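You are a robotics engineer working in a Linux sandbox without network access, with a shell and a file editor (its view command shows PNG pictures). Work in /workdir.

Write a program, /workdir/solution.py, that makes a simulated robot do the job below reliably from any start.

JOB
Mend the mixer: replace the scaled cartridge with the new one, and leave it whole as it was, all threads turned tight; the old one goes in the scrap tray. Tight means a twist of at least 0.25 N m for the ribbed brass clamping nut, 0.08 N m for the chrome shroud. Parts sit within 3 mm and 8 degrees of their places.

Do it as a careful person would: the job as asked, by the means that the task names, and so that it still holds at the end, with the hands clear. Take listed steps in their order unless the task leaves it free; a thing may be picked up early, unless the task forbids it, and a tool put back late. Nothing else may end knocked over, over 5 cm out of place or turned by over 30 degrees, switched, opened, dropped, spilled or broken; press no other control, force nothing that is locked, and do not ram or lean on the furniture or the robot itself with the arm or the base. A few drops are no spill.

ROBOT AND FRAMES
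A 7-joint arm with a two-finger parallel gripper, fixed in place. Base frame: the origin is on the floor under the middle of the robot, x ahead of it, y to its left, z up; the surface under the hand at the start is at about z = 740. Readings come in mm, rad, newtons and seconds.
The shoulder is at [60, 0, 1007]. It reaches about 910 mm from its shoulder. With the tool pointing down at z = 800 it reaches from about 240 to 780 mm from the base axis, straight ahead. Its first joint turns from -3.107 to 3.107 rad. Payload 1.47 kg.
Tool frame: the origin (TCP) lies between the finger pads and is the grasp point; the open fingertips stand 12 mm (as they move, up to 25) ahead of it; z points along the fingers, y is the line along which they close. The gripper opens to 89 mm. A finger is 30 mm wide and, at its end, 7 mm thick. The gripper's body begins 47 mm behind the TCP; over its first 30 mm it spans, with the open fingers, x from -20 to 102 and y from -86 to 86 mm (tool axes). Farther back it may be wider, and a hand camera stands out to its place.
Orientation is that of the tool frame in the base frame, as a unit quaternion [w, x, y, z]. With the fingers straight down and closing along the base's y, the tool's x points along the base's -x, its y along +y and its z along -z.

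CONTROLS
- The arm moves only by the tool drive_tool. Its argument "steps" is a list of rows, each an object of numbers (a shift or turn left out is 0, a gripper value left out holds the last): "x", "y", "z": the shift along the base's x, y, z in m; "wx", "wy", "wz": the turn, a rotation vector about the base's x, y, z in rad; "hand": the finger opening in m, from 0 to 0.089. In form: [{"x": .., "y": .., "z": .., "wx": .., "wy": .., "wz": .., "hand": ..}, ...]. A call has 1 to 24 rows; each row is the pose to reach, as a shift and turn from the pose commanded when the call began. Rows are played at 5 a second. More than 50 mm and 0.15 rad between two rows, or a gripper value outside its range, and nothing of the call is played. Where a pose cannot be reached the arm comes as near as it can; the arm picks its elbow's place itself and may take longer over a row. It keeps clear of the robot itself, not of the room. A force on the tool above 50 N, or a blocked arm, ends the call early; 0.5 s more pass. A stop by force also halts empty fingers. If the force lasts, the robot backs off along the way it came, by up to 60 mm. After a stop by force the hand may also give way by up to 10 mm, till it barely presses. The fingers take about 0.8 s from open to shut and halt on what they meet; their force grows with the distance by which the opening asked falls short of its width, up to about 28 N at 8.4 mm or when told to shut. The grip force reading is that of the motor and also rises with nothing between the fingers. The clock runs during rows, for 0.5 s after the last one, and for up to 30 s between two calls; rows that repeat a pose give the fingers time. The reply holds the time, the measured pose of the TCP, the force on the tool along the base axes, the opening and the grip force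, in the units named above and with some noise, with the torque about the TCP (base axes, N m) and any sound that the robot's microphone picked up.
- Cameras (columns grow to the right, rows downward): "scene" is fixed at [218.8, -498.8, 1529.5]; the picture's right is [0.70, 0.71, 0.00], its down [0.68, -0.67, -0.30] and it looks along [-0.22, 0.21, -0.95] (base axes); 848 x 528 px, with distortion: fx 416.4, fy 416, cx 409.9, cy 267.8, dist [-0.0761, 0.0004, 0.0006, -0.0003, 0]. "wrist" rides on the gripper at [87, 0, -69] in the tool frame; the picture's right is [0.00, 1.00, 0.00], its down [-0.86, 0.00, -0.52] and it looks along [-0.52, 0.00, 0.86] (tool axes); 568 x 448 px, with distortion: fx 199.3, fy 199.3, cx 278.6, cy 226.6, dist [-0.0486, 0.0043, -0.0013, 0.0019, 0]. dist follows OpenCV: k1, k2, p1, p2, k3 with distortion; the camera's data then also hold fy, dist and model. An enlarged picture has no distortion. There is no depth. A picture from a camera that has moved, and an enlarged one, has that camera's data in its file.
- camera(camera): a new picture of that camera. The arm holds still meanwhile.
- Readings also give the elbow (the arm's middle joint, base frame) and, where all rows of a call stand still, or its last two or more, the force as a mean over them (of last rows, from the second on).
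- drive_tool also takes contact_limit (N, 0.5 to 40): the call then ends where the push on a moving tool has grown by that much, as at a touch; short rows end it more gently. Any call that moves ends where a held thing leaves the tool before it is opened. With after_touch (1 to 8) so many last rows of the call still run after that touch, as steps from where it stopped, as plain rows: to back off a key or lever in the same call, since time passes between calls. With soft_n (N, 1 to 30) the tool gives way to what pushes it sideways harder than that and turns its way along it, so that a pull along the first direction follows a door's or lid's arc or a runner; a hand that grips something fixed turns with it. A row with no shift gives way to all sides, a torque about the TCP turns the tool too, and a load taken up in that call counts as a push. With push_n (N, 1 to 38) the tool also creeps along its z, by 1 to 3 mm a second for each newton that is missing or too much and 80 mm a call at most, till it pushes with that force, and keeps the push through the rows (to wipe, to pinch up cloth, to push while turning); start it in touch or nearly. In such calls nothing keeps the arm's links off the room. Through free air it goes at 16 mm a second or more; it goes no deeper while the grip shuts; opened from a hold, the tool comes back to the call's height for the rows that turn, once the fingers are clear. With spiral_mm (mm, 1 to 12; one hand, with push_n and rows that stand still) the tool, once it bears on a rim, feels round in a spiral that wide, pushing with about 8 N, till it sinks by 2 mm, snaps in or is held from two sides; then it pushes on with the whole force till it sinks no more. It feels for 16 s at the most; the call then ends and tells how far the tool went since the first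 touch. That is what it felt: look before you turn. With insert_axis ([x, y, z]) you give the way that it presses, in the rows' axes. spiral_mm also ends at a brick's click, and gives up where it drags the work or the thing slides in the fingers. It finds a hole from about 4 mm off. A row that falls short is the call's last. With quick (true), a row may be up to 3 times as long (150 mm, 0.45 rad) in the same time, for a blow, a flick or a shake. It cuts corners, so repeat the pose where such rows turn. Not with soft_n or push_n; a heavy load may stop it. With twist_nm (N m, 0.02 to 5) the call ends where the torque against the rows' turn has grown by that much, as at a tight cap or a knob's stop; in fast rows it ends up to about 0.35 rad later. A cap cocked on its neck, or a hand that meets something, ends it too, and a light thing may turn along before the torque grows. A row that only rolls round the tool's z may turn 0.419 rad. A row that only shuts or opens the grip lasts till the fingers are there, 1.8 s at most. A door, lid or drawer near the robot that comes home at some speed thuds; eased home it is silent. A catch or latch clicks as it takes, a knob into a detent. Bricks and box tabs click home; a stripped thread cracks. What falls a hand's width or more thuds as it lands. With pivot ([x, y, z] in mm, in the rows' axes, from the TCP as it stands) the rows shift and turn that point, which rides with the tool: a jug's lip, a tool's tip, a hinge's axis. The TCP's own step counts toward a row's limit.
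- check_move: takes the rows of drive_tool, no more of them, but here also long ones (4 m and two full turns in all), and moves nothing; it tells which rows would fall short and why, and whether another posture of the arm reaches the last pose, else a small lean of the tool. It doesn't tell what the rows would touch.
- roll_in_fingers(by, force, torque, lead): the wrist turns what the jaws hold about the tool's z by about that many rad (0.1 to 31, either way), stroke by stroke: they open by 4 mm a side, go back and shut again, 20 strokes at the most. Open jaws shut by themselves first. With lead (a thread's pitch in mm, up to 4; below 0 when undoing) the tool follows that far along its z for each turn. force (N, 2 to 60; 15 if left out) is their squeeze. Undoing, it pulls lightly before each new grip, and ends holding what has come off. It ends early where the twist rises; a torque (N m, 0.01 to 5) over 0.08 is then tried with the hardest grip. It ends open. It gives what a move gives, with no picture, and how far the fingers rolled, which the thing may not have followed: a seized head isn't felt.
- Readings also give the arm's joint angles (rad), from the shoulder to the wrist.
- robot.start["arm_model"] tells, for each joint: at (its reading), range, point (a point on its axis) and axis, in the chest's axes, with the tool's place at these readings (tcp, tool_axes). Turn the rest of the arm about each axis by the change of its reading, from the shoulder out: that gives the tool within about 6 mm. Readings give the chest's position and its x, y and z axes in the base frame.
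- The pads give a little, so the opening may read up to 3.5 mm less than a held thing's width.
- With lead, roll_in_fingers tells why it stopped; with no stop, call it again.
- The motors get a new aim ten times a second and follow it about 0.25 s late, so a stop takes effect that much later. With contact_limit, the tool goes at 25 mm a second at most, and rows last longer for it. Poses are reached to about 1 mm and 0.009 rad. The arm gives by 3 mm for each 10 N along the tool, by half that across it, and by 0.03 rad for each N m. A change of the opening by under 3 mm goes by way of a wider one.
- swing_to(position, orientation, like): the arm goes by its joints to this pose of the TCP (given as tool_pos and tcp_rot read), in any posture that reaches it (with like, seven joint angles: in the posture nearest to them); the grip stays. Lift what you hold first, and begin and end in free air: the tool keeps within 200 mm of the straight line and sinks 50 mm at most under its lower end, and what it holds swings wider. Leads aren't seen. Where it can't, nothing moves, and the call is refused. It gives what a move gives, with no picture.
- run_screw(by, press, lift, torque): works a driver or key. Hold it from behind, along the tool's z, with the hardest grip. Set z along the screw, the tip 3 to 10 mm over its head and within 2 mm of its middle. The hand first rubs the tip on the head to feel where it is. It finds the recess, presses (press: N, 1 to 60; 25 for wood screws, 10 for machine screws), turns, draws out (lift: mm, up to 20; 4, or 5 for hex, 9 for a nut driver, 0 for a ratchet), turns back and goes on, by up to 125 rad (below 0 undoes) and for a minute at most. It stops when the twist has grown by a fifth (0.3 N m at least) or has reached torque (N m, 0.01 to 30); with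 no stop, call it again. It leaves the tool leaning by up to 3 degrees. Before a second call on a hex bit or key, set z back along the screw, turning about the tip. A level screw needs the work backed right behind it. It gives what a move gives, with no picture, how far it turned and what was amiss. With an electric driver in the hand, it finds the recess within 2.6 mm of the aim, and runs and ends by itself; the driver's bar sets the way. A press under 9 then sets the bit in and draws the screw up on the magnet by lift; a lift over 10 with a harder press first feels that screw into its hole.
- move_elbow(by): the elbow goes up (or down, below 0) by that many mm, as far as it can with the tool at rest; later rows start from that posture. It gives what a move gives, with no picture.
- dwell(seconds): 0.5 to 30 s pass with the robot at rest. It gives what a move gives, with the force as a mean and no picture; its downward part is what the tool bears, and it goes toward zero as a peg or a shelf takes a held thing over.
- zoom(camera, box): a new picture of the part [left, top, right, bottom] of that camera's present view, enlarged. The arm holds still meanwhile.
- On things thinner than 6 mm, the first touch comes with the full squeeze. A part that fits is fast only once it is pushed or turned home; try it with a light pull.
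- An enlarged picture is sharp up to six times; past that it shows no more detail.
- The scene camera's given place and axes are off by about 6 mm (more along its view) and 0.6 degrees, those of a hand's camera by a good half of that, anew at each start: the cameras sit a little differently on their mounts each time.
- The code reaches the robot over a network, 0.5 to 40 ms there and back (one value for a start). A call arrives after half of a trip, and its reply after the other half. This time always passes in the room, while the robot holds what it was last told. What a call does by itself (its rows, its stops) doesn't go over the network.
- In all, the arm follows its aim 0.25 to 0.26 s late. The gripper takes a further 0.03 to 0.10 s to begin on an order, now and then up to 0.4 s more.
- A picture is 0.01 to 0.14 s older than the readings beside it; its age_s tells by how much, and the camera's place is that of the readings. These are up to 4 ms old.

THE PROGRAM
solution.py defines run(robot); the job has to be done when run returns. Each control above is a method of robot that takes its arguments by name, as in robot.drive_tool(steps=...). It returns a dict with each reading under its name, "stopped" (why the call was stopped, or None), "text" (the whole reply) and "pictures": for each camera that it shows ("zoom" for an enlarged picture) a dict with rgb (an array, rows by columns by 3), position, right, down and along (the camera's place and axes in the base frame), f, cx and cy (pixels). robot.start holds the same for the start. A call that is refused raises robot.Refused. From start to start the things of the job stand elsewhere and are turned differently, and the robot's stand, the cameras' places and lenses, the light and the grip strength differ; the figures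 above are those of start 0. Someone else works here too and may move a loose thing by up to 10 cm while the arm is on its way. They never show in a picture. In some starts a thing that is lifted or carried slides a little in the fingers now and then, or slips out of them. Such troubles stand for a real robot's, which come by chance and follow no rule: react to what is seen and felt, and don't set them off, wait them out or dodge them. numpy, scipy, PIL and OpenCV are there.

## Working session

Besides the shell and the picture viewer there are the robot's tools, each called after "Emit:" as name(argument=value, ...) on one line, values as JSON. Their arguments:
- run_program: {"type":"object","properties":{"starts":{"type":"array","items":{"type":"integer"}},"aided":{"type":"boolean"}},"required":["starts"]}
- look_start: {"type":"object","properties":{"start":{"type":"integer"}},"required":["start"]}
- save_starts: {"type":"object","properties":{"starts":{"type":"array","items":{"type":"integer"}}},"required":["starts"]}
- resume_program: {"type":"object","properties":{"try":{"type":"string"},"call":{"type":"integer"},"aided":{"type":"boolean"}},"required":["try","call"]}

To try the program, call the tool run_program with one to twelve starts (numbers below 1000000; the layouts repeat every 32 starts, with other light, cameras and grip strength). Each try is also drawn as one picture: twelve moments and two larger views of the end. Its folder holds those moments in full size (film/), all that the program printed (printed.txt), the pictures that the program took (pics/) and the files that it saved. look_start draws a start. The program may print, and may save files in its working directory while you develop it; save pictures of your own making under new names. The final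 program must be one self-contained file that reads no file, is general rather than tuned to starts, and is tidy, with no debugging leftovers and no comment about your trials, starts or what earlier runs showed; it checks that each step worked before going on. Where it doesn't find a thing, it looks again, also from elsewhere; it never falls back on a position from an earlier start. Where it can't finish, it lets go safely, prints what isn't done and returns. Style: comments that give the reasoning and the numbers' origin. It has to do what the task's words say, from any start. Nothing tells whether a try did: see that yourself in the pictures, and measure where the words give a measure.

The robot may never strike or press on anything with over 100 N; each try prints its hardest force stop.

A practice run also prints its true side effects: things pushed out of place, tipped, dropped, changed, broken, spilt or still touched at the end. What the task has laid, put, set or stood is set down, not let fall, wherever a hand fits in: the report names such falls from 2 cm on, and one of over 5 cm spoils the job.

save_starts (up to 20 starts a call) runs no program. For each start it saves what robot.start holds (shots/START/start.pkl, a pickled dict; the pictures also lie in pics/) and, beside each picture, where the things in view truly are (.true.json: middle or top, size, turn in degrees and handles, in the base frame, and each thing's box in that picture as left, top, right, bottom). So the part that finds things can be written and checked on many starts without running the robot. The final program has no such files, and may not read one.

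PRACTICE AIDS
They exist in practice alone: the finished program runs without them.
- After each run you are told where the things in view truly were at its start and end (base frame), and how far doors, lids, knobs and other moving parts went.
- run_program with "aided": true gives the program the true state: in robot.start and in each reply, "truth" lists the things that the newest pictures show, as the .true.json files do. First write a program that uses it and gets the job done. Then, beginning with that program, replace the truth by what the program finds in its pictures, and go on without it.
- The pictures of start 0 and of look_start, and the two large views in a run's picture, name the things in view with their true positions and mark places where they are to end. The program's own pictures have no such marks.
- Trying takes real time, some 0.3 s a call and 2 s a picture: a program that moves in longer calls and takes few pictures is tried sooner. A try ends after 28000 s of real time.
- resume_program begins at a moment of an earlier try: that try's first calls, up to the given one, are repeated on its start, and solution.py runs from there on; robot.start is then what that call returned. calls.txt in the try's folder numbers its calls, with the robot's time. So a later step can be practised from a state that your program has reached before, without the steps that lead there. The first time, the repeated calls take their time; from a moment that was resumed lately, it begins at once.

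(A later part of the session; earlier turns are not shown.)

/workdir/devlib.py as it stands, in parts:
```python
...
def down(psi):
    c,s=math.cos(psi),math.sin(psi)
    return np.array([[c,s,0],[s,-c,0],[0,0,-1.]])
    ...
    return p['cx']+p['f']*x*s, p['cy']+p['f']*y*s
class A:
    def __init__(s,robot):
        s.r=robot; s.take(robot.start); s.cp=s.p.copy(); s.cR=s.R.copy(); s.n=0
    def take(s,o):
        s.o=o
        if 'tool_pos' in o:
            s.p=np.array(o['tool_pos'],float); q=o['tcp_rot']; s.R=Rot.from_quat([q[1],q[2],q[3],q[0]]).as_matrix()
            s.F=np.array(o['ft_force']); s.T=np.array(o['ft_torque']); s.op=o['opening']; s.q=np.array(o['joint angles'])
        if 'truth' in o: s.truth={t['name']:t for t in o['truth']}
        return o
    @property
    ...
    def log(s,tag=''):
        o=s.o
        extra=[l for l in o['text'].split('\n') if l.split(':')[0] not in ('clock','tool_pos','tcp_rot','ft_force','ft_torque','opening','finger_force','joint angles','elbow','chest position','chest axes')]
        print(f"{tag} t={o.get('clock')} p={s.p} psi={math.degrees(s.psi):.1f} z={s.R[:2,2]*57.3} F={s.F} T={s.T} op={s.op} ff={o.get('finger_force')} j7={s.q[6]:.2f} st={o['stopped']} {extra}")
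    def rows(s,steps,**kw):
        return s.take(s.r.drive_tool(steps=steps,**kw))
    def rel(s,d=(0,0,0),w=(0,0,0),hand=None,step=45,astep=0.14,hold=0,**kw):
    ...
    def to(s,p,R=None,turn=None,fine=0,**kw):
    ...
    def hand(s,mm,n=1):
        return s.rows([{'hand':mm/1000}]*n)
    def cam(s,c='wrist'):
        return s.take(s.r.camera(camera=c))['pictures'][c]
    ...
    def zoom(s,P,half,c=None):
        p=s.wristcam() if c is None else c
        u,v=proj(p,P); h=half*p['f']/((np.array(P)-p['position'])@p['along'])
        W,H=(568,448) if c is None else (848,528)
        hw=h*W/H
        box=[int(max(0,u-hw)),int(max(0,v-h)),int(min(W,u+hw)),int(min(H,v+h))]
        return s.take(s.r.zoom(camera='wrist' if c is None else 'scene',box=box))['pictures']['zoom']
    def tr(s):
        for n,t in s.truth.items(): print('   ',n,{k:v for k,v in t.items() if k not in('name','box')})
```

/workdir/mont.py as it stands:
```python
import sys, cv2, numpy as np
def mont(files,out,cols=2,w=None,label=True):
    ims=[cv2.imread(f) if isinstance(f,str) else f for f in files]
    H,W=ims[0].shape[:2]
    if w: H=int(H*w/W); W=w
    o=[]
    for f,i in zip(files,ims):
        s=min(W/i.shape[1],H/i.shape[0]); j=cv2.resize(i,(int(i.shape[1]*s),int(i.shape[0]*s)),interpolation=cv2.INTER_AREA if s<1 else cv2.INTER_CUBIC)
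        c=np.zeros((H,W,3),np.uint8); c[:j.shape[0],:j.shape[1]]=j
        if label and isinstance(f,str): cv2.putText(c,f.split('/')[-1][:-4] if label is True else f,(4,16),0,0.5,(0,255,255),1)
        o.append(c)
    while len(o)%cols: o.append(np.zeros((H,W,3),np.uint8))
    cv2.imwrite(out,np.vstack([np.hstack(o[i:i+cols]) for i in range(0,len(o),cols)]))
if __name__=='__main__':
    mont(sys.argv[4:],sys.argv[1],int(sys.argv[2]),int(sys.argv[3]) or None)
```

```bash
cd /workdir; cut -c1-260 runs/005_start2/printed.txt | head -50; ls runs/005_start2/pics; python3 mont.py v/a.png 2 0 runs/005_start2/pics/0[0-9][0-9]_{wrist,zoom}.png; tail -5 runs/005_start2/calls.txt | cut -c1-200
```

```text
start t=0.0 p=[ 134.1 -451.5 1039.1] psi=180.0 z=[0. 0.] F=[ 0.1 -0.7 -0.4] T=[0.02 0.   0.01] op=88.9 ff=0.0 j7=1.73 st=None []
over t=6.0 p=[ 200.6 -400.7  900.2] psi=-0.5 z=[-0.34  0.23] F=[-0.5  0.9 -0.1] T=[ 0.    0.   -0.01] op=88.9 ff=0.2 j7=-1.22 st=None ["joints allow a turn about the tool's z of: [4.189, -1.745]"]
dict_keys(['stopped', 'text', 'clock', 'tool_pos', 'tcp_rot', 'ft_force', 'ft_torque', 'opening', 'finger_force', 'joint angles', 'elbow', "joints allow a turn about the tool's z of", 'chest position', 'chest axes', 'truth', 'pictures']) dict_keys([])
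clock: 6.0
tool_pos: [200.6, -400.7, 900.2]
tcp_rot: [-0.002, 1.0, -0.004, -0.003]
ft_force: [-0.5, 0.9, -0.1]
ft_torque: [0.0, 0.0, -0.01]
opening: 88.9
finger_force: 0.2
joint angles: [-1.108, -0.059, -0.124, 2.311, -0.014, 0.895, -1.215]
elbow: [68.7, -33.3, 1304.1]
joints allow a turn about the tool's z of: [4.189, -1.745]
chest position: [-0.1, -0.0, 1007.1]
chest axes: [[1.0, 0.0, 0.0], [0.0, 1.0, 0.0], [0.0, 0.0, 1.0]]
pre 89 t=7.8 p=[ 199.  -399.8  772.6] psi=0.1 z=[ 0.11 -0.34] F=[-0.5  0.1 -0.1] T=[0.03 0.   0.01] op=88.9 ff=0.1 j7=-1.25 st=None ['mean force: [0.3, -0.34, -0.51]', "joints allow a turn about the tool's z of: [5.061, -1.92]"]
touch t=10.6 p=[ 199.1 -400.   752.6] psi=0.1 z=[ 0.11 -0.34] F=[ 0.3 -0.4 -0.3] T=[ 0.02  0.03 -0.02] op=88.9 ff=0.2 j7=-1.25 st=stopped in row 11: the force on the tool changed by as much as was asked; the commanded pose now lies on the row's line, as far al
dwell t=11.6 p=[ 199.1 -399.9  752.6] psi=0.1 z=[ 0.11 -0.34] F=[ 1.1 -0.4  0.2] T=[-0.05 -0.02  0.01] op=88.9 ff=0.0 j7=-1.25 st=None ['mean force: [-0.01, 0.11, 0.57]']
pre 70 t=12.9 p=[ 200.6 -400.   771.6] psi=0.1 z=[ 0.11 -0.23] F=[ 0.1  0.6 -0.8] T=[0.01 0.   0.02] op=70.2 ff=0.1 j7=-1.25 st=None ['mean force: [-0.16, -0.08, 0.16]', "joints allow a turn about the tool's z of: [5.061, -1.92]"]
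touch t=15.2 p=[ 200.4 -400.7  758.9] psi=0.1 z=[ 0.   -0.11] F=[-0.1 -0.1  1. ] T=[0.05 0.02 0.02] op=70.2 ff=0.5 j7=-1.25 st=stopped in row 9: the force on the tool changed by as much as was asked; the commanded pose now lies on the row's line, as far along 
dwell t=16.2 p=[ 200.4 -400.6  759. ] psi=0.1 z=[ 0.   -0.11] F=[-0.6  1.1 -0.1] T=[ 0.06 -0.02  0.02] op=70.2 ff=0.4 j7=-1.25 st=None ['mean force: [-0.09, 0.18, 0.47]']
pre 55 t=17.6 p=[ 200.1 -398.6  771.7] psi=0.1 z=[ 0.   -0.11] F=[-0.2  0.8 -0.3] T=[0.   0.   0.01] op=55.5 ff=0.0 j7=-1.25 st=None ['mean force: [0.21, 0.14, -0.02]', "joints allow a turn about the tool's z of: [5.061, -1.92]"]
touch t=19.5 p=[ 200.3 -399.5  762.1] psi=0.1 z=[ 0.   -0.11] F=[0.  0.  0.9] T=[0.01 0.02 0.02] op=55.5 ff=0.7 j7=-1.25 st=stopped in row 7: the force on the tool changed by as much as was asked; the commanded pose now lies on the row's line, as far along as 
dwell t=20.5 p=[ 200.3 -399.5  762.1] psi=0.1 z=[ 0.   -0.11] F=[-0.1  0.3  0.2] T=[0.01 0.02 0.03] op=55.5 ff=0.0 j7=-1.25 st=None ['mean force: [-0.37, 0.2, 0.35]']
pre 45 t=21.8 p=[ 200.4 -399.4  772. ] psi=0.1 z=[ 0.   -0.11] F=[0.2 0.6 0.3] T=[0.01 0.01 0.02] op=45.3 ff=0.0 j7=-1.25 st=None ['mean force: [-0.27, 0.36, 0.21]', "joints allow a turn about the tool's z of: [5.061, -1.92]"]
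touch t=23.6 p=[ 200.1 -400.   763.6] psi=0.1 z=[0. 0.] F=[ 0.  -0.8  0. ] T=[ 0.   -0.05 -0.02] op=45.3 ff=0.3 j7=-1.25 st=stopped in row 6: the force on the tool changed by as much as was asked; the commanded pose now lies on the row's line, as far along as 
dwell t=24.6 p=[ 200.  -400.   763.6] psi=0.1 z=[ 0.   -0.11] F=[-0.9  0.4 -0.2] T=[-0.01 -0.01  0.02] op=45.3 ff=0.8 j7=-1.25 st=None ['mean force: [0.12, 0.06, 0.33]']
pre 35 t=25.9 p=[ 200.  -399.4  772.2] psi=-0.5 z=[0.12 0.34] F=[-0.5 -0.8  0.5] T=[-0.02  0.    0.03] op=35.1 ff=0.0 j7=-1.25 st=None ['mean force: [0.05, 0.42, 0.2]', "joints allow a turn about the tool's z of: [5.061, -1.92]"]
touch t=27.6 p=[ 200.2 -400.4  764.8] psi=-0.5 z=[0.   0.34] F=[-0.2  1.5  0.8] T=[ 0.03  0.03 -0.02] op=35.1 ff=0.0 j7=-1.25 st=stopped in row 6: the force on the tool changed by as much as was asked; the commanded pose now lies on the row's line, as far alon
dwell t=28.6 p=[ 200.2 -400.4  764.8] psi=-0.5 z=[0.   0.34] F=[-0.2  0.2  0.4] T=[ 0.   -0.02  0.03] op=35.1 ff=0.0 j7=-1.25 st=None ['mean force: [-0.16, 0.08, 0.49]']
pre 25 t=30.0 p=[ 199.1 -399.9  771.6] psi=0.2 z=[-0.11 -0.23] F=[-0.1 -0.2  0.7] T=[ 0.01 -0.03  0.  ] op=25.3 ff=0.0 j7=-1.25 st=None ['mean force: [0.02, -0.2, 0.15]', "joints allow a turn about the tool's z of: [5.061, -1.92]"]
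touch t=31.6 p=[ 199.8 -399.3  765.1] psi=0.2 z=[-0.11 -0.23] F=[ 1.  -0.4  1.3] T=[-0.02  0.   -0.01] op=25.3 ff=0.0 j7=-1.25 st=stopped in row 5: the force on the tool changed by as much as was asked; the commanded pose now lies on the row's line, as far alo
dwell t=32.6 p=[ 199.7 -399.4  765.1] psi=0.2 z=[-0.11 -0.23] F=[-0.2  0.1  0.5] T=[0.04 0.01 0.01] op=25.3 ff=0.0 j7=-1.25 st=None ['mean force: [-0.1, 0.11, -0.05]']
pre 10 t=33.9 p=[ 199.8 -399.9  771.9] psi=0.2 z=[-0.    0.34] F=[ 0.4 -0.7 -0.6] T=[ 0.01  0.02 -0.04] op=10.0 ff=0.1 j7=-1.26 st=None ['mean force: [0.17, 0.21, 0.03]', "joints allow a turn about the tool's z of: [5.061, -1.92]"]
touch t=35.5 p=[ 199.8 -400.5  765.3] psi=0.2 z=[-0.    0.34] F=[-0.9 -0.1  0.8] T=[-0.03  0.    0.03] op=10.0 ff=0.1 j7=-1.26 st=stopped in row 5: the force on the tool changed by as much as was asked; the commanded pose now lies on the row's line, as far alo
dwell t=36.5 p=[ 199.8 -400.4  765.3] psi=0.2 z=[-0.    0.34] F=[ 0.5  0.4 -0.2] T=[-0.03  0.04 -0.05] op=10.0 ff=0.1 j7=-1.26 st=None ['mean force: [-0.16, 0.15, 0.23]']
pre 0 t=37.9 p=[ 200.3 -399.9  772.2] psi=-0.2 z=[-0.   -0.11] F=[-0.1  0.2  1. ] T=[ 0.01 -0.02 -0.01] op=0.3 ff=21.4 j7=-1.25 st=None ['mean force: [0.08, 0.03, -0.06]', "joints allow a turn about the tool's z of: [5.061, -1.92]"]
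touch t=39.5 p=[ 200.1 -400.1  764.4] psi=-0.2 z=[-0.   -0.11] F=[-0.6 -0.3  0.1] T=[ 0.01  0.04 -0.04] op=0.3 ff=21.8 j7=-1.25 st=stopped in row 6: the force on the tool changed by as much as was asked; the commanded pose now lies on the row's line, as far al
dwell t=40.5 p=[ 200.1 -400.1  764.4] psi=-0.2 z=[-0.   -0.11] F=[-0.4  0.1  0.7] T=[ 0.02  0.02 -0.01] op=0.3 ff=21.6 j7=-1.25 st=None ['mean force: [0.09, 0.02, 0.17]']
above t=46.0 p=[ 350.2 -515.3  978.7] psi=0.0 z=[0.   0.11] F=[-0.7  0.1 -0.1] T=[ 0.01  0.   -0.04] op=88.7 ff=0.0 j7=-1.05 st=None ["joints allow a turn about the tool's z of: [4.363, -2.094]"]
above t=49.7 p=[ 348.8 -514.8  980.7] psi=-89.8 z=[ 0.   -0.16] F=[-0.2 -0.8 -0.1] T=[-0.04  0.01  0.  ] op=88.7 ff=0.0 j7=0.45 st=None ["joints allow a turn about the tool's z of: [2.793, -3.665]"]
above t=53.4 p=[ 349.8 -515.1  979.4] psi=180.0 z=[0.23 0.34] F=[-0.8  0.5  0.1] T=[-0.01  0.01  0.01] op=88.7 ff=0.1 j7=1.97 st=None ["joints allow a turn about the tool's z of: [1.222, -5.236]"]
    new cartridge {'centre': [274.0, -606.0, 776.0], 'size': [35.0, 38.0, 72.0], 'yaw': -1.0, 'tilt': 0, 'foot_top_z': [740.0, 812.0]}
    chrome mixer lever {'centre': [379.0, -515.0, 891.0], 'size': [101.0, 43.0, 31.0], 'yaw': -180.0, 'tilt': 3, 'foot_top_z': [872.0, 909.0]}
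    chrome shroud {'centre': [350.0, -515.0, 847.0], 'size': [53.0, 53.0, 54.0], 'yaw': 180.0, 'tilt': 0, 'foot_top_z': [820.0, 875.0]}
    scrap {'top': [57.0, -535.0, 744.0], 'size': [124.0, 94.0], 'yaw': 175.0}
    scrap tray {'centre': [57.0, -535.0, 757.0], 'size': [130.0, 100.0, 35.0], 'yaw': 175.0, 'tilt': 0, 'foot_top_z': [740.0, 775.0]}
    leaflet {'centre': [622.0, -788.0, 873.0], 'size': [420.0, 193.0, 265.0], 'yaw': -164.0, 'tilt': 0, 'foot_top_z': [740.0, 1005.0]}
000_scene.json
000_scene.png
000_wrist.json
000_wrist.png
038_wrist.json
038_wrist.png
039_zoom.json
039_zoom.png
043_wrist.json
043_wrist.png
044_zoom.json
044_zoom.png
047_wrist.json
047_wrist.png
048_zoom.json
048_zoom.png
35 49.8 s zoom
36 52.7 s drive_tool
37 53.4 s drive_tool
38 53.4 s camera
39 53.5 s zoom
```

View /workdir/v/a.png

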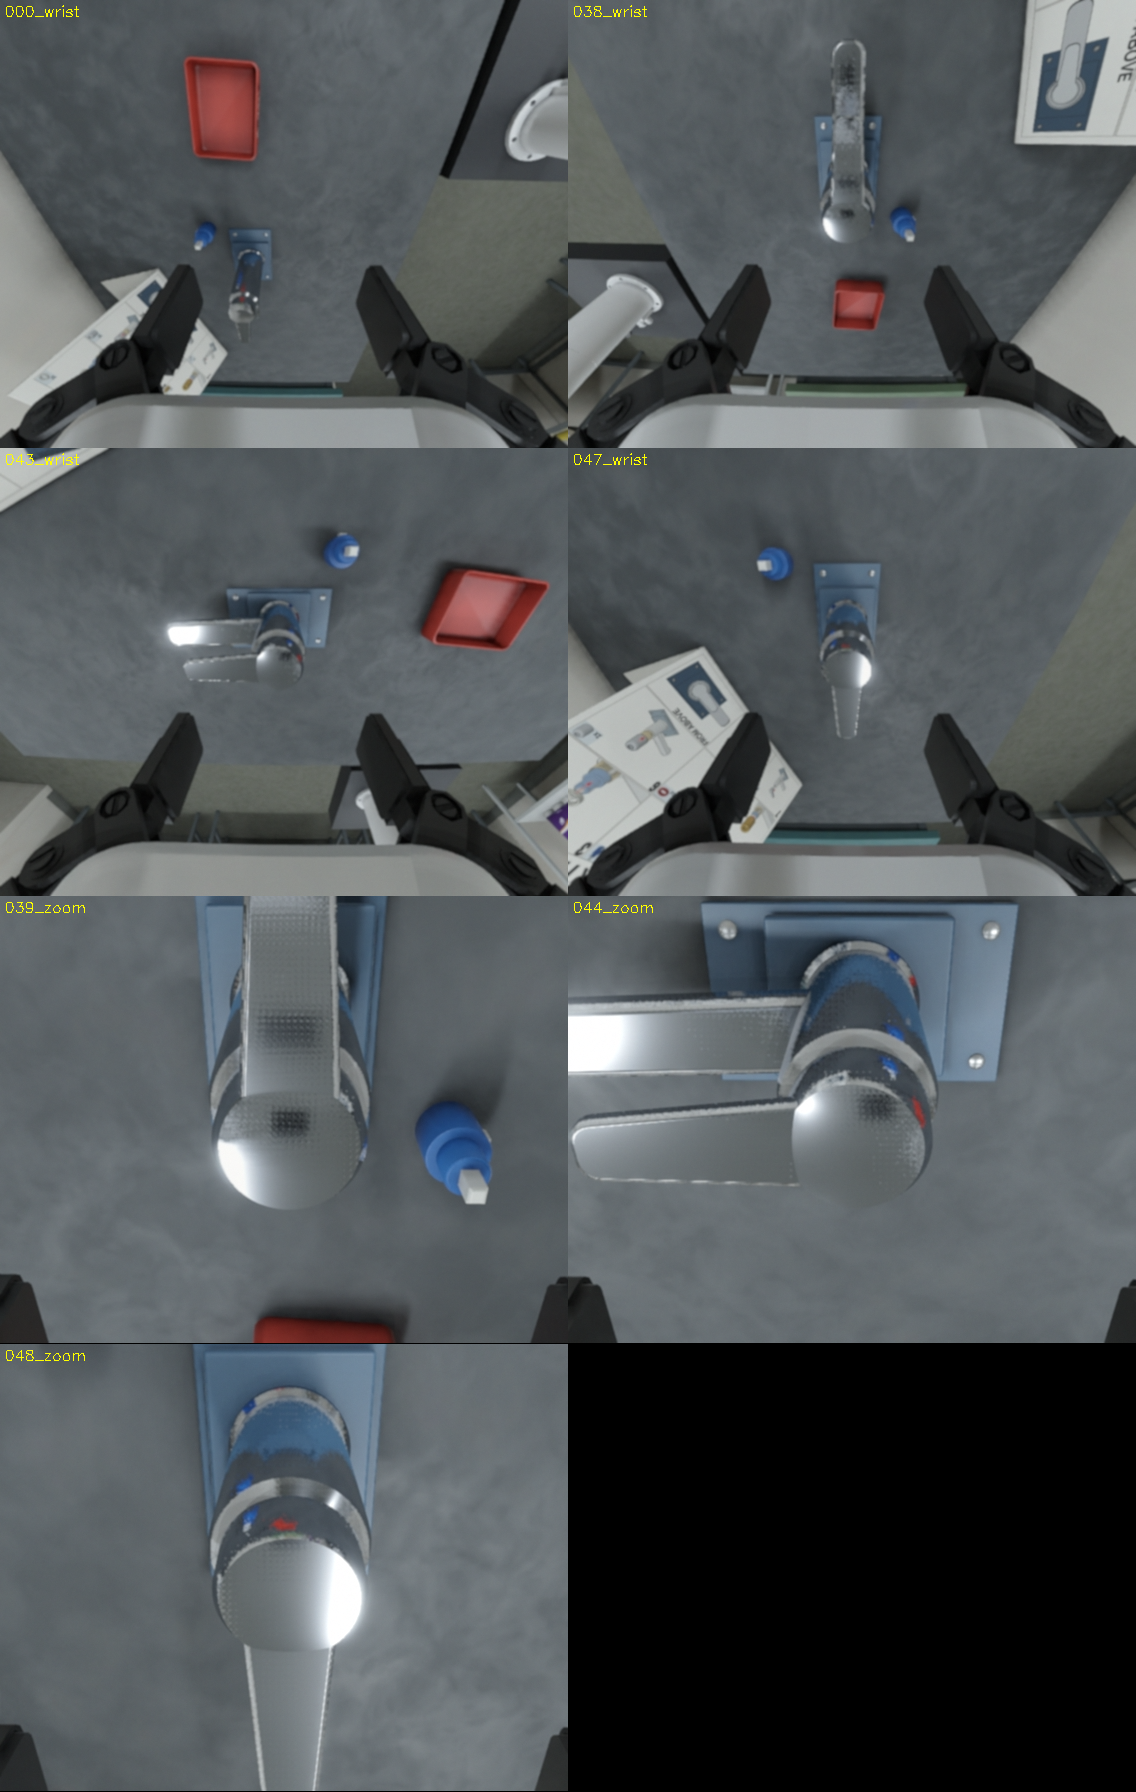

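```bash
cd /workdir
python3 - <<'E'
s=open('devlib.py').read()
s=s.replace("""'chest position','chest axes')]""","""'chest position','chest axes','stopped',"joints allow a turn about the tool's z of") and not l.startswith('stopped in')]""").replace("st={o['stopped']} {extra}","st={(o['stopped'] or '')[:s.sl]} {extra}").replace("class A:\n","class A:\n    sl=60\n")
open('devlib.py','w').write(s)
E
cat > exp.py <<'E'
def run(robot):
    a=A(robot)
    M=np.array([350,-515,0.])
    a.rows([{}]); a.log('nop')
    a.rows([{}]); a.log('nop')
    for d in (0.3,0.3,-0.6,1,1,-2,3,-3,6,-6):
        a.rel([d,0,0]); a.log(f'dx {d}')
    for d in (0.5,-0.5,2,-2):
        a.rel(w=[math.radians(d),0,0]); a.log(f'wx {d}')
    for k in range(3):
        a.rel([0,0,-10],contact_limit=5); a.log('cl')
    a.to(M+[0,0,902],down(math.pi),hand=70); a.log('at')
    a.to(M+[0,0,902],down(math.pi)); a.log('at')
    a.hand(0,3); a.log('grip')
    for k in range(6):
        a.rel([0,0,2],hold=2); a.log('pull')
    a.rel([0,0,30],hold=2); a.log('pull')
    a.cam(); a.zoom(a.p+[0,0,-20],60); a.tr()
    a.rel([0,150,0]); a.log('away'); a.cam()
    a.zoom(M+[0,0,870],40,robot.camera(camera='scene')['pictures']['scene']); a.tr()
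E
cat devlib.py exp.py > solution.py
```

```text
(no output)
```

Emit:
resume_program(try="runs/005_start2", call=37, aided=true)

```text
start 2: the program ran to its end; ended at 80 s after 35 calls; force stops 0; side effects: mx lever is still touched; picture: runs/006_start2/film.png
truly, at the start (base frame, mm): new cartridge middle [274.0, -606.0, 776.0], turned -1.0 degrees; chrome mixer lever middle [379.0, -515.0, 891.0], turned -180.0 degrees; chrome shroud middle [350.0, -515.0, 847.0], turned 180.0 degrees; scrap top [57.0, -535.0, 744.0], turned 175.0 degrees; scrap tray middle [57.0, -535.0, 757.0], turned 175.0 degrees
truly, at the end (base frame, mm): new cartridge middle [274.0, -606.0, 776.0], turned -1.0 degrees; red stop ring middle [350.0, -515.0, 866.0], turned -180.0 degrees; chrome mixer lever middle [380.0, -365.0, 933.0], turned 180.0 degrees; chrome shroud middle [350.0, -515.0, 847.0], turned 180.0 degrees; scaled cartridge middle [350.0, -514.0, 856.0], turned 180.0 degrees; scrap top [57.0, -535.0, 744.0], turned 175.0 degrees; scrap tray middle [57.0, -535.0, 757.0], turned 175.0 degrees
1.1] T=[ 0.02  0.01 -0.01] op=43.8 ff=26.9 j7=1.95 st= ['mean force: [0.21, 0.12, -1.41]']
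pull t=76.9 p=[ 349.2 -514.6  914.1] psi=179.7 z=[ 0.34 -0.23] F=[-0.5  0.7 -1.7] T=[-0.02  0.   -0.04] op=43.8 ff=27.1 j7=1.95 st= ['mean force: [0.03, -0.09, -0.87]']
pull t=78.8 p=[ 349.5 -514.7  944.1] psi=179.7 z=[ 0.11 -0.  ] F=[ 0.1 -0.1 -1. ] T=[ 0.01  0.02 -0.03] op=43.8 ff=27.4 j7=1.96 st= ['mean force: [-0.09, -0.12, -0.98]']
    new cartridge {'centre': [274.0, -606.0, 776.0], 'size': [35.0, 38.0, 72.0], 'yaw': -1.0, 'tilt': 0, 'foot_top_z': [740.0, 812.0]}
    red stop ring {'centre': [350.0, -515.0, 866.0], 'size': [33.0, 33.0, 7.0], 'yaw': -180.0, 'tilt': 0, 'foot_top_z': [863.0, 870.0]}
    chrome mixer lever {'centre': [380.0, -515.0, 933.0], 'size': [101.0, 43.0, 31.0], 'yaw': 180.0, 'tilt': 3, 'foot_top_z': [914.0, 951.0]}
    chrome shroud {'centre': [350.0, -515.0, 847.0], 'size': [53.0, 53.0, 54.0], 'yaw': 180.0, 'tilt': 0, 'foot_top_z': [820.0, 875.0]}
    scaled cartridge {'centre': [350.0, -514.0, 856.0], 'size': [35.0, 38.0, 72.0], 'yaw': 180.0, 'tilt': 0, 'foot_top_z': [820.0, 892.0]}
    scrap {'top': [57.0, -535.0, 744.0], 'size': [124.0, 94.0], 'yaw': 175.0}
    scrap tray {'centre': [57.0, -535.0, 757.0], 'size': [130.0, 100.0, 35.0], 'yaw': 175.0, 'tilt': 0, 'foot_top_z': [740.0, 775.0]}
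    leaflet {'centre': [622.0, -788.0, 873.0], 'size': [420.0, 193.0, 265.0], 'yaw': -164.0, 'tilt': 0, 'foot_top_z': [740.0, 1005.0]}
away t=80.2 p=[ 349.7 -364.2  944.7] psi=179.7 z=[ 0.23 -0.12] F=[-0.7  0.4 -0.6] T=[-0.02  0.01 -0.02] op=42.8 ff=28.0 j7=2.24 st= []
    new cartridge {'centre': [274.0, -606.0, 776.0], 'size': [35.0, 38.0, 72.0], 'yaw': -1.0, 'tilt': 0, 'foot_top_z': [740.0, 812.0]}
    red stop ring {'centre': [350.0, -515.0, 866.0], 'size': [33.0, 33.0, 7.0], 'yaw': -180.0, 'tilt': 0, 'foot_top_z': [863.0, 870.0]}
    chrome mixer lever {'centre': [380.0, -365.0, 933.0], 'size': [101.0, 43.0, 31.0], 'yaw': 180.0, 'tilt': 3, 'foot_top_z': [915.0, 952.0]}
    chrome shroud {'centre': [350.0, -515.0, 847.0], 'size': [53.0, 53.0, 54.0], 'yaw': 180.0, 'tilt': 0, 'foot_top_z': [820.0, 875.0]}
    scaled cartridge {'centre': [350.0, -514.0, 856.0], 'size': [35.0, 38.0, 72.0], 'yaw': 180.0, 'tilt': 0, 'foot_top_z': [820.0, 892.0]}
    scrap {'top': [57.0, -535.0, 744.0], 'size': [124.0, 94.0], 'yaw': 175.0}
    scrap tray {'centre': [57.0, -535.0, 757.0], 'size': [130.0, 100.0, 35.0], 'yaw': 175.0, 'tilt': 0, 'foot_top_z': [740.0, 775.0]}
```

```bash
cd /workdir; cut -c1-200 runs/006_start2/printed.txt | head -29; ls runs/006_start2/pics; python3 mont.py v/a.png 2 0 $(ls runs/006_start2/pics/*_{wrist,zoom}.png | sort | tail -4); tail -8 runs/006_start2/calls.txt | cut -c1-200
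```

```text
nop t=52.6 p=[ 349.5 -514.8  979.8] psi=179.8 z=[0.12 0.34] F=[ 0.4  0.1 -0.2] T=[-0.02  0.03  0.  ] op=88.9 ff=0.0 j7=1.96 st= ['mean force: [0.27, -0.44, -0.17]']
nop t=53.3 p=[ 349.5 -514.8  979.7] psi=179.8 z=[0.12 0.34] F=[ 0.1 -0.2  1.2] T=[ 0.   -0.01  0.01] op=88.9 ff=0.2 j7=1.96 st= ['mean force: [-0.16, 0.09, 0.14]']
dx 0.3 t=54.0 p=[ 349.5 -514.8  979.7] psi=179.8 z=[0.12 0.34] F=[ 0.4  0.5 -0.5] T=[ 0.   -0.01  0.02] op=88.9 ff=0.0 j7=1.96 st= []
dx 0.3 t=54.7 p=[ 350.5 -515.1  979.8] psi=179.8 z=[0.12 0.34] F=[ 0.2 -0.4 -0.4] T=[ 0.01  0.02 -0.01] op=88.9 ff=0.1 j7=1.96 st= []
dx -0.6 t=55.5 p=[ 349.5 -514.9  979.8] psi=179.8 z=[0.12 0.34] F=[-0.5 -1.1  0.4] T=[-0.01  0.01  0.04] op=88.9 ff=0.0 j7=1.96 st= []
dx 1 t=56.2 p=[ 350.8 -515.5  979.7] psi=179.8 z=[0.12 0.34] F=[0.3 0.3 0.3] T=[ 0.01 -0.03  0.01] op=88.9 ff=0.1 j7=1.96 st= []
dx 1 t=56.9 p=[ 351.8 -514.6  979.6] psi=179.8 z=[0.12 0.34] F=[0.  0.4 0. ] T=[0.02 0.03 0.02] op=88.9 ff=0.1 j7=1.96 st= []
dx -2 t=57.6 p=[ 349.5 -514.8  979.6] psi=179.8 z=[0.12 0.34] F=[-0.5  1.1  0.1] T=[-0.01  0.01  0.01] op=88.9 ff=0.0 j7=1.96 st= []
dx 3 t=58.4 p=[ 352.8 -514.7  979.6] psi=179.8 z=[0.   0.34] F=[ 0.9 -0.6  0.3] T=[-0.01 -0.01  0.03] op=88.9 ff=0.1 j7=1.96 st= []
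dx -3 t=59.1 p=[ 349.9 -515.3  979.6] psi=179.8 z=[0.12 0.34] F=[ 0.8 -0.3  0.7] T=[ 0.01 -0.02  0.  ] op=88.9 ff=0.0 j7=1.96 st= []
dx 6 t=59.8 p=[ 356.3 -514.6  979.7] psi=179.8 z=[0.   0.46] F=[ 0.2 -0.1  0.4] T=[-0.01  0.01  0.01] op=88.9 ff=0.1 j7=1.97 st= []
dx -6 t=60.5 p=[ 350.  -515.2  979.8] psi=179.8 z=[0.12 0.34] F=[-0.2  0.5  0.5] T=[-0.01  0.03 -0.01] op=88.9 ff=0.1 j7=1.96 st= []
wx 0.5 t=61.2 p=[ 349.6 -515.1  979.5] psi=179.8 z=[0.23 0.8 ] F=[0.1 0.5 0.5] T=[0. 0. 0.] op=88.9 ff=0.0 j7=1.96 st= []
wx -0.5 t=62.0 p=[ 350.1 -515.   979.6] psi=179.8 z=[0.12 0.34] F=[ 0.5 -0.1 -0.9] T=[-0.01 -0.01 -0.05] op=88.9 ff=0.1 j7=1.96 st= []
wx 2 t=62.7 p=[ 349.3 -515.   979.7] psi=179.8 z=[0.   1.95] F=[ 0.1 -0.5 -0.3] T=[ 0.03  0.04 -0.01] op=88.9 ff=0.1 j7=1.95 st= []
wx -2 t=63.4 p=[ 349.4 -515.2  980. ] psi=179.8 z=[0.12 0.34] F=[0.5 0.3 1.1] T=[ 0.01 -0.02  0.  ] op=88.9 ff=0.1 j7=1.96 st= []
cl t=64.3 p=[ 349.1 -515.2  970.4] psi=179.8 z=[0.   0.34] F=[-0.9  0.4 -0.2] T=[0.06 0.01 0.04] op=88.9 ff=0.1 j7=1.97 st= []
cl t=65.3 p=[ 349.5 -514.3  959.7] psi=179.8 z=[0.   0.46] F=[0.  0.2 0.2] T=[-0.03  0.03 -0.01] op=88.9 ff=0.1 j7=1.97 st= []
cl t=66.2 p=[ 349.8 -514.7  950.2] psi=179.8 z=[0.   0.34] F=[-0.6  0.   0.3] T=[-0.02  0.01  0.01] op=88.9 ff=0.0 j7=1.96 st= []
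at t=67.1 p=[ 350.5 -515.3  901.3] psi=-179.7 z=[-0.23 -0.12] F=[-0.9  0.1  0.1] T=[0.01 0.   0.  ] op=70.1 ff=0.0 j7=1.94 st= []
at t=67.8 p=[ 350.1 -514.2  902.6] psi=179.7 z=[ 0.34 -0.34] F=[-0.1  0.9 -0.1] T=[-0.02  0.01 -0.01] op=70.1 ff=0.1 j7=1.95 st= []
grip t=69.4 p=[ 349.3 -514.5  902.1] psi=179.7 z=[ 0.34 -0.34] F=[ 0.1 -3.1  0. ] T=[-0.05  0.01  0.02] op=43.8 ff=27.1 j7=1.95 st= ['mean force: [-0.36, -0.99, -0.19]']
pull t=70.5 p=[ 349.3 -514.6  902.4] psi=179.7 z=[ 0.23 -0.23] F=[-0.2 -2.3 -2.8] T=[-0.07  0.01  0.  ] op=43.8 ff=27.9 j7=1.95 st= ['mean force: [0.08, -2.38, -2.55]']
pull t=71.6 p=[ 349.4 -514.7  905.7] psi=179.7 z=[ 0.34 -0.23] F=[ 0.4 -1.2 -2.2] T=[-0.02  0.01 -0.01] op=43.8 ff=27.3 j7=1.95 st= ['mean force: [0.37, -1.92, -1.44]']
pull t=72.7 p=[ 349.4 -514.5  907.7] psi=179.7 z=[ 0.34 -0.23] F=[ 0.  -0.5 -1.1] T=[-0.02  0.02 -0.04] op=43.8 ff=27.8 j7=1.95 st= ['mean force: [-0.14, -0.3, -0.81]']
pull t=74.6 p=[ 349.2 -514.8  910.3] psi=179.7 z=[ 0.34 -0.23] F=[ 0.2  1.  -2.1] T=[0.02 0.   0.  ] op=43.8 ff=27.9 j7=1.95 st= ['mean force: [0.02, 0.16, -0.98]']
pull t=75.8 p=[ 349.4 -514.7  912.1] psi=179.7 z=[ 0.34 -0.23] F=[-0.2 -0.3 -1.1] T=[ 0.02  0.01 -0.01] op=43.8 ff=26.9 j7=1.95 st= ['mean force: [0.21, 0.12, -1.41]']
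pull t=76.9 p=[ 349.2 -514.6  914.1] psi=179.7 z=[ 0.34 -0.23] F=[-0.5  0.7 -1.7] T=[-0.02  0.   -0.04] op=43.8 ff=27.1 j7=1.95 st= ['mean force: [0.03, -0.09, -0.87]']
pull t=78.8 p=[ 349.5 -514.7  944.1] psi=179.7 z=[ 0.11 -0.  ] F=[ 0.1 -0.1 -1. ] T=[ 0.01  0.02 -0.03] op=43.8 ff=27.4 j7=1.96 st= ['mean force: [-0.09, -0.12, -0.98]']
082_wrist.json
082_wrist.png
083_zoom.json
083_zoom.png
085_wrist.json
085_wrist.png
086_scene.json
086_scene.png
087_zoom.json
087_zoom.png
65 76.9 s drive_tool
66 78.8 s drive_tool
67 78.8 s camera
68 78.8 s zoom
69 80.2 s drive_tool
70 80.2 s camera
71 80.2 s camera
72 80.3 s zoom
```

View /workdir/v/a.png

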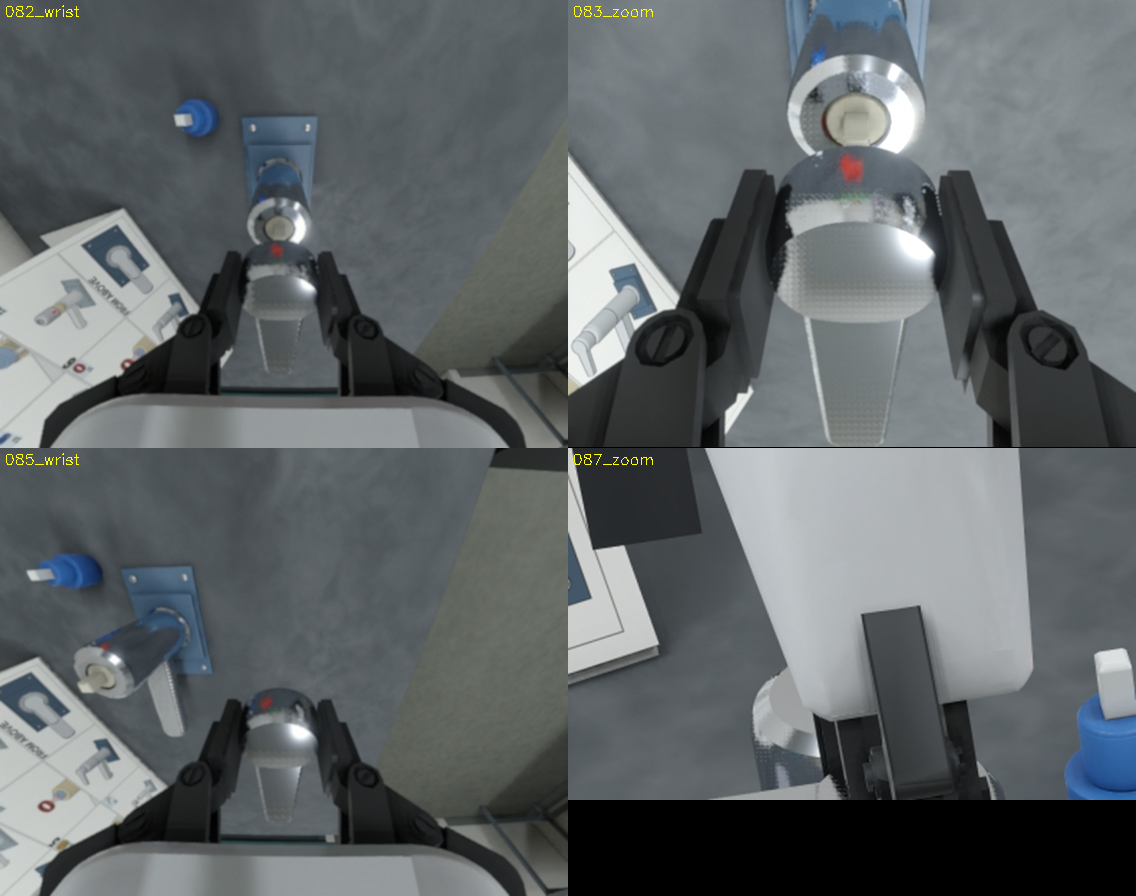

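```bash
cd /workdir; cat > exp.py <<'E'
def run(robot):
    a=A(robot); a.sl=200
    M=np.array([350,-515,0.])
    a.to([380,-380,775],down(math.pi)); a.log('over')
    a.rel([0,0,-15],step=2,contact_limit=3); a.log('touch')
    a.hand(60,2); a.log('open')
    a.rel([0,0,80],hand=89); a.zoom([380,-380,760],70); a.tr()
    a.to([380,-380,950]); a.to(M+[0,0,950],down(math.radians(-90))); a.zoom(M+[0,0,870],40)
    a.to(M+[0,0,862],down(math.radians(-90)),hand=75); a.log('at')
    a.hand(0,3); a.log('grip')
    for k in range(3):
        o=a.take(robot.roll_in_fingers(by=-6.3,force=25,lead=-1.5)); a.log('roll'); a.tr() if k==0 else print(a.truth['chrome shroud'])
        if a.op<54: break
    a.rel([0,0,5],hold=2); a.log('pull')
    a.rel([0,0,70],hold=2); a.log('up');a.cam(); a.zoom(a.p+[0,0,-40],60); a.tr()
E
cat devlib.py exp.py > solution.py
```

```text
(no output)
```

Emit:
resume_program(try="runs/006_start2", call=69, aided=true)

```text
start 2: the program ran to its end; ended at 160 s after 16 calls; force stops 0; side effects: mx dome is still touched; picture: runs/007_start2/film.png
truly, at the start (base frame, mm): new cartridge middle [274.0, -606.0, 776.0], turned -1.0 degrees; chrome mixer lever middle [379.0, -515.0, 891.0], turned -180.0 degrees; chrome shroud middle [350.0, -515.0, 847.0], turned 180.0 degrees; scrap top [57.0, -535.0, 744.0], turned 175.0 degrees; scrap tray middle [57.0, -535.0, 757.0], turned 175.0 degrees
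truly, at the end (base frame, mm): new cartridge middle [274.0, -606.0, 776.0], turned -1.0 degrees; red stop ring middle [350.0, -515.0, 866.0], turned -180.0 degrees; chrome mixer lever middle [409.0, -379.0, 756.0], turned -179.0 degrees; ribbed brass clamping nut middle [350.0, -515.0, 846.0], turned -180.0 degrees; chrome shroud middle [351.0, -515.0, 931.0], turned 145.0 degrees; scaled cartridge middle [350.0, -514.0, 856.0], turned 180.0 degrees; scrap top [57.0, -535.0, 744.0], turned 175.0 degrees; scrap tray middle [57.0, -535.0, 757.0], turned 175.0 degrees; leaflet middle [622.0, -788.0, 873.0], turned -164.0 degrees
rome shroud {'centre': [350.0, -515.0, 849.0], 'size': [53.0, 53.0, 54.0], 'yaw': -179.0, 'tilt': 0, 'foot_top_z': [822.0, 876.0]}
    scaled cartridge {'centre': [350.0, -514.0, 856.0], 'size': [35.0, 38.0, 72.0], 'yaw': 180.0, 'tilt': 0, 'foot_top_z': [820.0, 892.0]}
    scrap {'top': [57.0, -535.0, 744.0], 'size': [124.0, 94.0], 'yaw': 175.0}
    scrap tray {'centre': [57.0, -535.0, 757.0], 'size': [130.0, 100.0, 35.0], 'yaw': 175.0, 'tilt': 0, 'foot_top_z': [740.0, 775.0]}
    leaflet {'centre': [622.0, -788.0, 873.0], 'size': [420.0, 193.0, 265.0], 'yaw': -164.0, 'tilt': 0, 'foot_top_z': [740.0, 1005.0]}
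roll t=157.8 p=[ 349.7 -514.5  869.7] psi=31.4 z=[ 0.28 -0.16] F=[ 0.2  0.1 -0.7] T=[-0.01  0.06 -0.02] op=53.3 ff=27.7 j7=-1.63 st=it has come off its thread and is still held ['fingers rolled: -6.301', 'strokes: 5']
{'name': 'chrome shroud', 'centre': [350.0, -515.0, 855.0], 'size': [53.0, 53.0, 54.0], 'yaw': 145.0, 'tilt': 0, 'foot_top_z': [828.0, 883.0]}
pull t=158.9 p=[ 349.6 -514.7  874.3] psi=31.4 z=[ 0.25 -0.05] F=[-0.3 -1.3 -1. ] T=[-0.01 -0.04  0.01] op=53.3 ff=27.5 j7=-1.63 st= ['mean force: [0.13, 0.01, -0.63]']
up t=160.3 p=[ 350.8 -514.9  945.3] psi=31.4 z=[ 0.25 -0.05] F=[ 1.2 -0.2 -0.9] T=[-0.02 -0.02 -0.03] op=53.3 ff=28.0 j7=-1.62 st= ['mean force: [-0.11, 0.17, -0.07]']
    new cartridge {'centre': [274.0, -606.0, 776.0], 'size': [35.0, 38.0, 72.0], 'yaw': -1.0, 'tilt': 0, 'foot_top_z': [740.0, 812.0]}
    red stop ring {'centre': [350.0, -515.0, 866.0], 'size': [33.0, 33.0, 7.0], 'yaw': -180.0, 'tilt': 0, 'foot_top_z': [863.0, 870.0]}
    chrome mixer lever {'centre': [409.0, -379.0, 756.0], 'size': [101.0, 43.0, 31.0], 'yaw': -179.0, 'tilt': 0, 'foot_top_z': [740.0, 771.0]}
    ribbed brass clamping nut {'centre': [350.0, -515.0, 846.0], 'size': [46.0, 46.0, 33.0], 'yaw': -180.0, 'tilt': 0, 'foot_top_z': [830.0, 863.0]}
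    chrome shroud {'centre': [351.0, -515.0, 931.0], 'size': [53.0, 53.0, 54.0], 'yaw': 145.0, 'tilt': 0, 'foot_top_z': [903.0, 958.0]}
    scaled cartridge {'centre': [350.0, -514.0, 856.0], 'size': [35.0, 38.0, 72.0], 'yaw': 180.0, 'tilt': 0, 'foot_top_z': [820.0, 892.0]}
    scrap {'top': [57.0, -535.0, 744.0], 'size': [124.0, 94.0], 'yaw': 175.0}
    scrap tray {'centre': [57.0, -535.0, 757.0], 'size': [130.0, 100.0, 35.0], 'yaw': 175.0, 'tilt': 0, 'foot_top_z': [740.0, 775.0]}
    leaflet {'centre': [622.0, -788.0, 873.0], 'size': [420.0, 193.0, 265.0], 'yaw': -164.0, 'tilt': 0, 'foot_top_z': [740.0, 1005.0]}
```

```bash
cd /workdir; cat > show.sh <<'E'
#!/bin/bash
# show.sh run npics cols
d=$(ls -d runs/$1*|head -1); grep -v "^    \(scrap\|leaflet\)" $d/printed.txt | cut -c1-${4:-260}; tail -3 $d/calls.txt
python3 mont.py v/a.png ${3:-2} 0 $(ls $d/pics/*_{wrist,zoom}.png 2>/dev/null| sort | tail -$2)
E
chmod +x show.sh; ./show.sh 007 4 | grep -v "^    " ; cat runs/007_start2/calls.txt | tail -17
```

```text
over t=80.9 p=[ 379.9 -381.3  775.2] psi=-179.7 z=[ 0.12 -0.23] F=[ 1.  -0.3 -0.4] T=[0.02 0.02 0.05] op=43.6 ff=27.4 j7=2.11 st= []
touch t=82.6 p=[ 380.5 -379.5  766.4] psi=-179.7 z=[ 0.12 -0.23] F=[ 0.5  0.4 -0.5] T=[ 0.   -0.02  0.02] op=43.6 ff=27.7 j7=2.11 st=stopped in row 6: the force on the tool changed by as much as was asked; the commanded pose now lies on the row's line, as far 
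open t=83.8 p=[ 380.5 -379.5  766.5] psi=-179.7 z=[ 0.12 -0.23] F=[ 0.2 -0.4 -0.4] T=[ 0.02 -0.01  0.01] op=59.5 ff=0.1 j7=2.11 st= ['mean force: [0.07, 0.13, -0.12]']
at t=90.6 p=[ 350.7 -515.   862.2] psi=-90.5 z=[-0.16  0.  ] F=[-0.5 -0.8  0.2] T=[ 0.04 -0.02  0.03] op=74.8 ff=0.1 j7=0.41 st= []
grip t=92.5 p=[ 350.3 -514.5  861.7] psi=-90.5 z=[-0.32  0.16] F=[-2.7  2.4  1.2] T=[-0.02 -0.01  0.02] op=52.9 ff=27.8 j7=0.41 st= ['mean force: [-1.16, 0.85, 0.51]']
roll t=116.8 p=[ 350.1 -515.5  863.1] psi=90.8 z=[0.16 0.  ] F=[-0.2 -0.6  0.3] T=[ 0.02 -0.01  0.03] op=67.1 ff=0.1 j7=-2.58 st= ['mean force: [-0.08, -0.05, 0.08]', 'fingers rolled: -6.301', 'strokes: 3']
roll t=157.8 p=[ 349.7 -514.5  869.7] psi=31.4 z=[ 0.28 -0.16] F=[ 0.2  0.1 -0.7] T=[-0.01  0.06 -0.02] op=53.3 ff=27.7 j7=-1.63 st=it has come off its thread and is still held ['fingers rolled: -6.301', 'strokes: 5']
{'name': 'chrome shroud', 'centre': [350.0, -515.0, 855.0], 'size': [53.0, 53.0, 54.0], 'yaw': 145.0, 'tilt': 0, 'foot_top_z': [828.0, 883.0]}
pull t=158.9 p=[ 349.6 -514.7  874.3] psi=31.4 z=[ 0.25 -0.05] F=[-0.3 -1.3 -1. ] T=[-0.01 -0.04  0.01] op=53.3 ff=27.5 j7=-1.63 st= ['mean force: [0.13, 0.01, -0.63]']
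up t=160.3 p=[ 350.8 -514.9  945.3] psi=31.4 z=[ 0.25 -0.05] F=[ 1.2 -0.2 -0.9] T=[-0.02 -0.02 -0.03] op=53.3 ff=28.0 j7=-1.62 st= ['mean force: [-0.11, 0.17, -0.07]']
83 160.3 s drive_tool
84 160.3 s camera
85 160.3 s zoom
69 79.6 s drive_tool
70 80.9 s drive_tool
71 82.6 s drive_tool
72 83.8 s drive_tool
73 85.5 s drive_tool
74 85.5 s zoom
75 86.6 s drive_tool
76 89.7 s drive_tool
77 89.7 s zoom
78 90.6 s drive_tool
79 92.5 s drive_tool
80 116.8 s roll_in_fingers
81 157.8 s roll_in_fingers
82 158.9 s drive_tool
83 160.3 s drive_tool
84 160.3 s camera
85 160.3 s zoom
```

View /workdir/v/a.png

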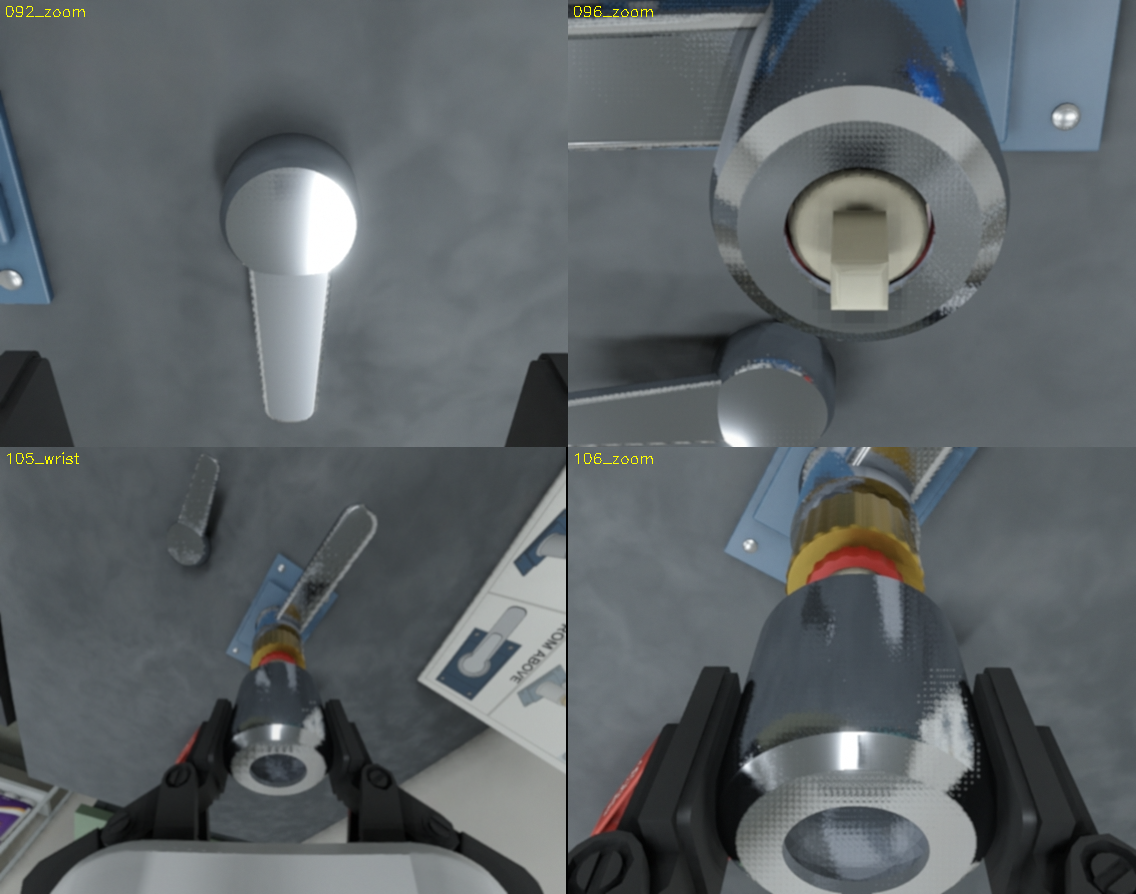

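```bash
cd /workdir; cat > exp.py <<'E'
def park(a,xy,z,op,psi=None):
    R=a.R if psi is None else down(psi)
    a.to([xy[0],xy[1],a.p[2]],R); a.to([xy[0],xy[1],z+6],R)
    a.rel([0,0,-12],step=2,contact_limit=3); a.log('touch')
    a.hand(op,2); a.rel([0,0,50],hand=89); a.zoom([xy[0],xy[1],750],40); a.rel([0,0,950-a.p[2]])
def run(robot):
    a=A(robot); a.sl=100
    M=np.array([350,-515,0.]); D=down(math.radians(-90))
    park(a,[300,-380],782,70,math.radians(-90))
    for ps in (180,0,-90):
        a.to(M+[0,0,935],down(math.radians(ps))); a.zoom(M+[0,0,860],35)
    a.to(M+[0,0,889],D,hand=48); a.log('at')
    a.hand(0,3); a.log('grip')
    for k in range(4):
        a.rel([0,0,2],hold=2); a.log('pull')
    a.rel([0,0,40],hold=2); a.log('up'); a.zoom(a.p+[0,0,-25],35); print(a.truth['red stop ring'])
    park(a,[230,-400],766,48)
    a.to(M+[0,0,935],D); a.zoom(M+[0,0,860],35)
    a.to(M+[0,0,862],D,hand=66); a.log('at')
    a.hand(0,3); a.log('grip')
    for k in range(5):
        o=a.take(robot.roll_in_fingers(by=-6.3,force=30,lead=-1.5,torque=1.0)); a.log('roll'); print(a.truth['ribbed brass clamping nut'])
        if a.op<50: break
    a.rel([0,0,5],hold=2); a.log('pull')
    a.rel([0,0,70],hold=2); a.log('up'); a.zoom(a.p+[0,0,-40],50); a.tr()
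    park(a,[170,-420],772,64,math.radians(-90))
    for ps in (180,0,-90):
        a.to(M+[0,0,935],down(math.radians(ps))); a.zoom(M+[0,0,850],35)
    a.tr()
E
cat devlib.py exp.py > solution.py
```

```text
(no output)
```

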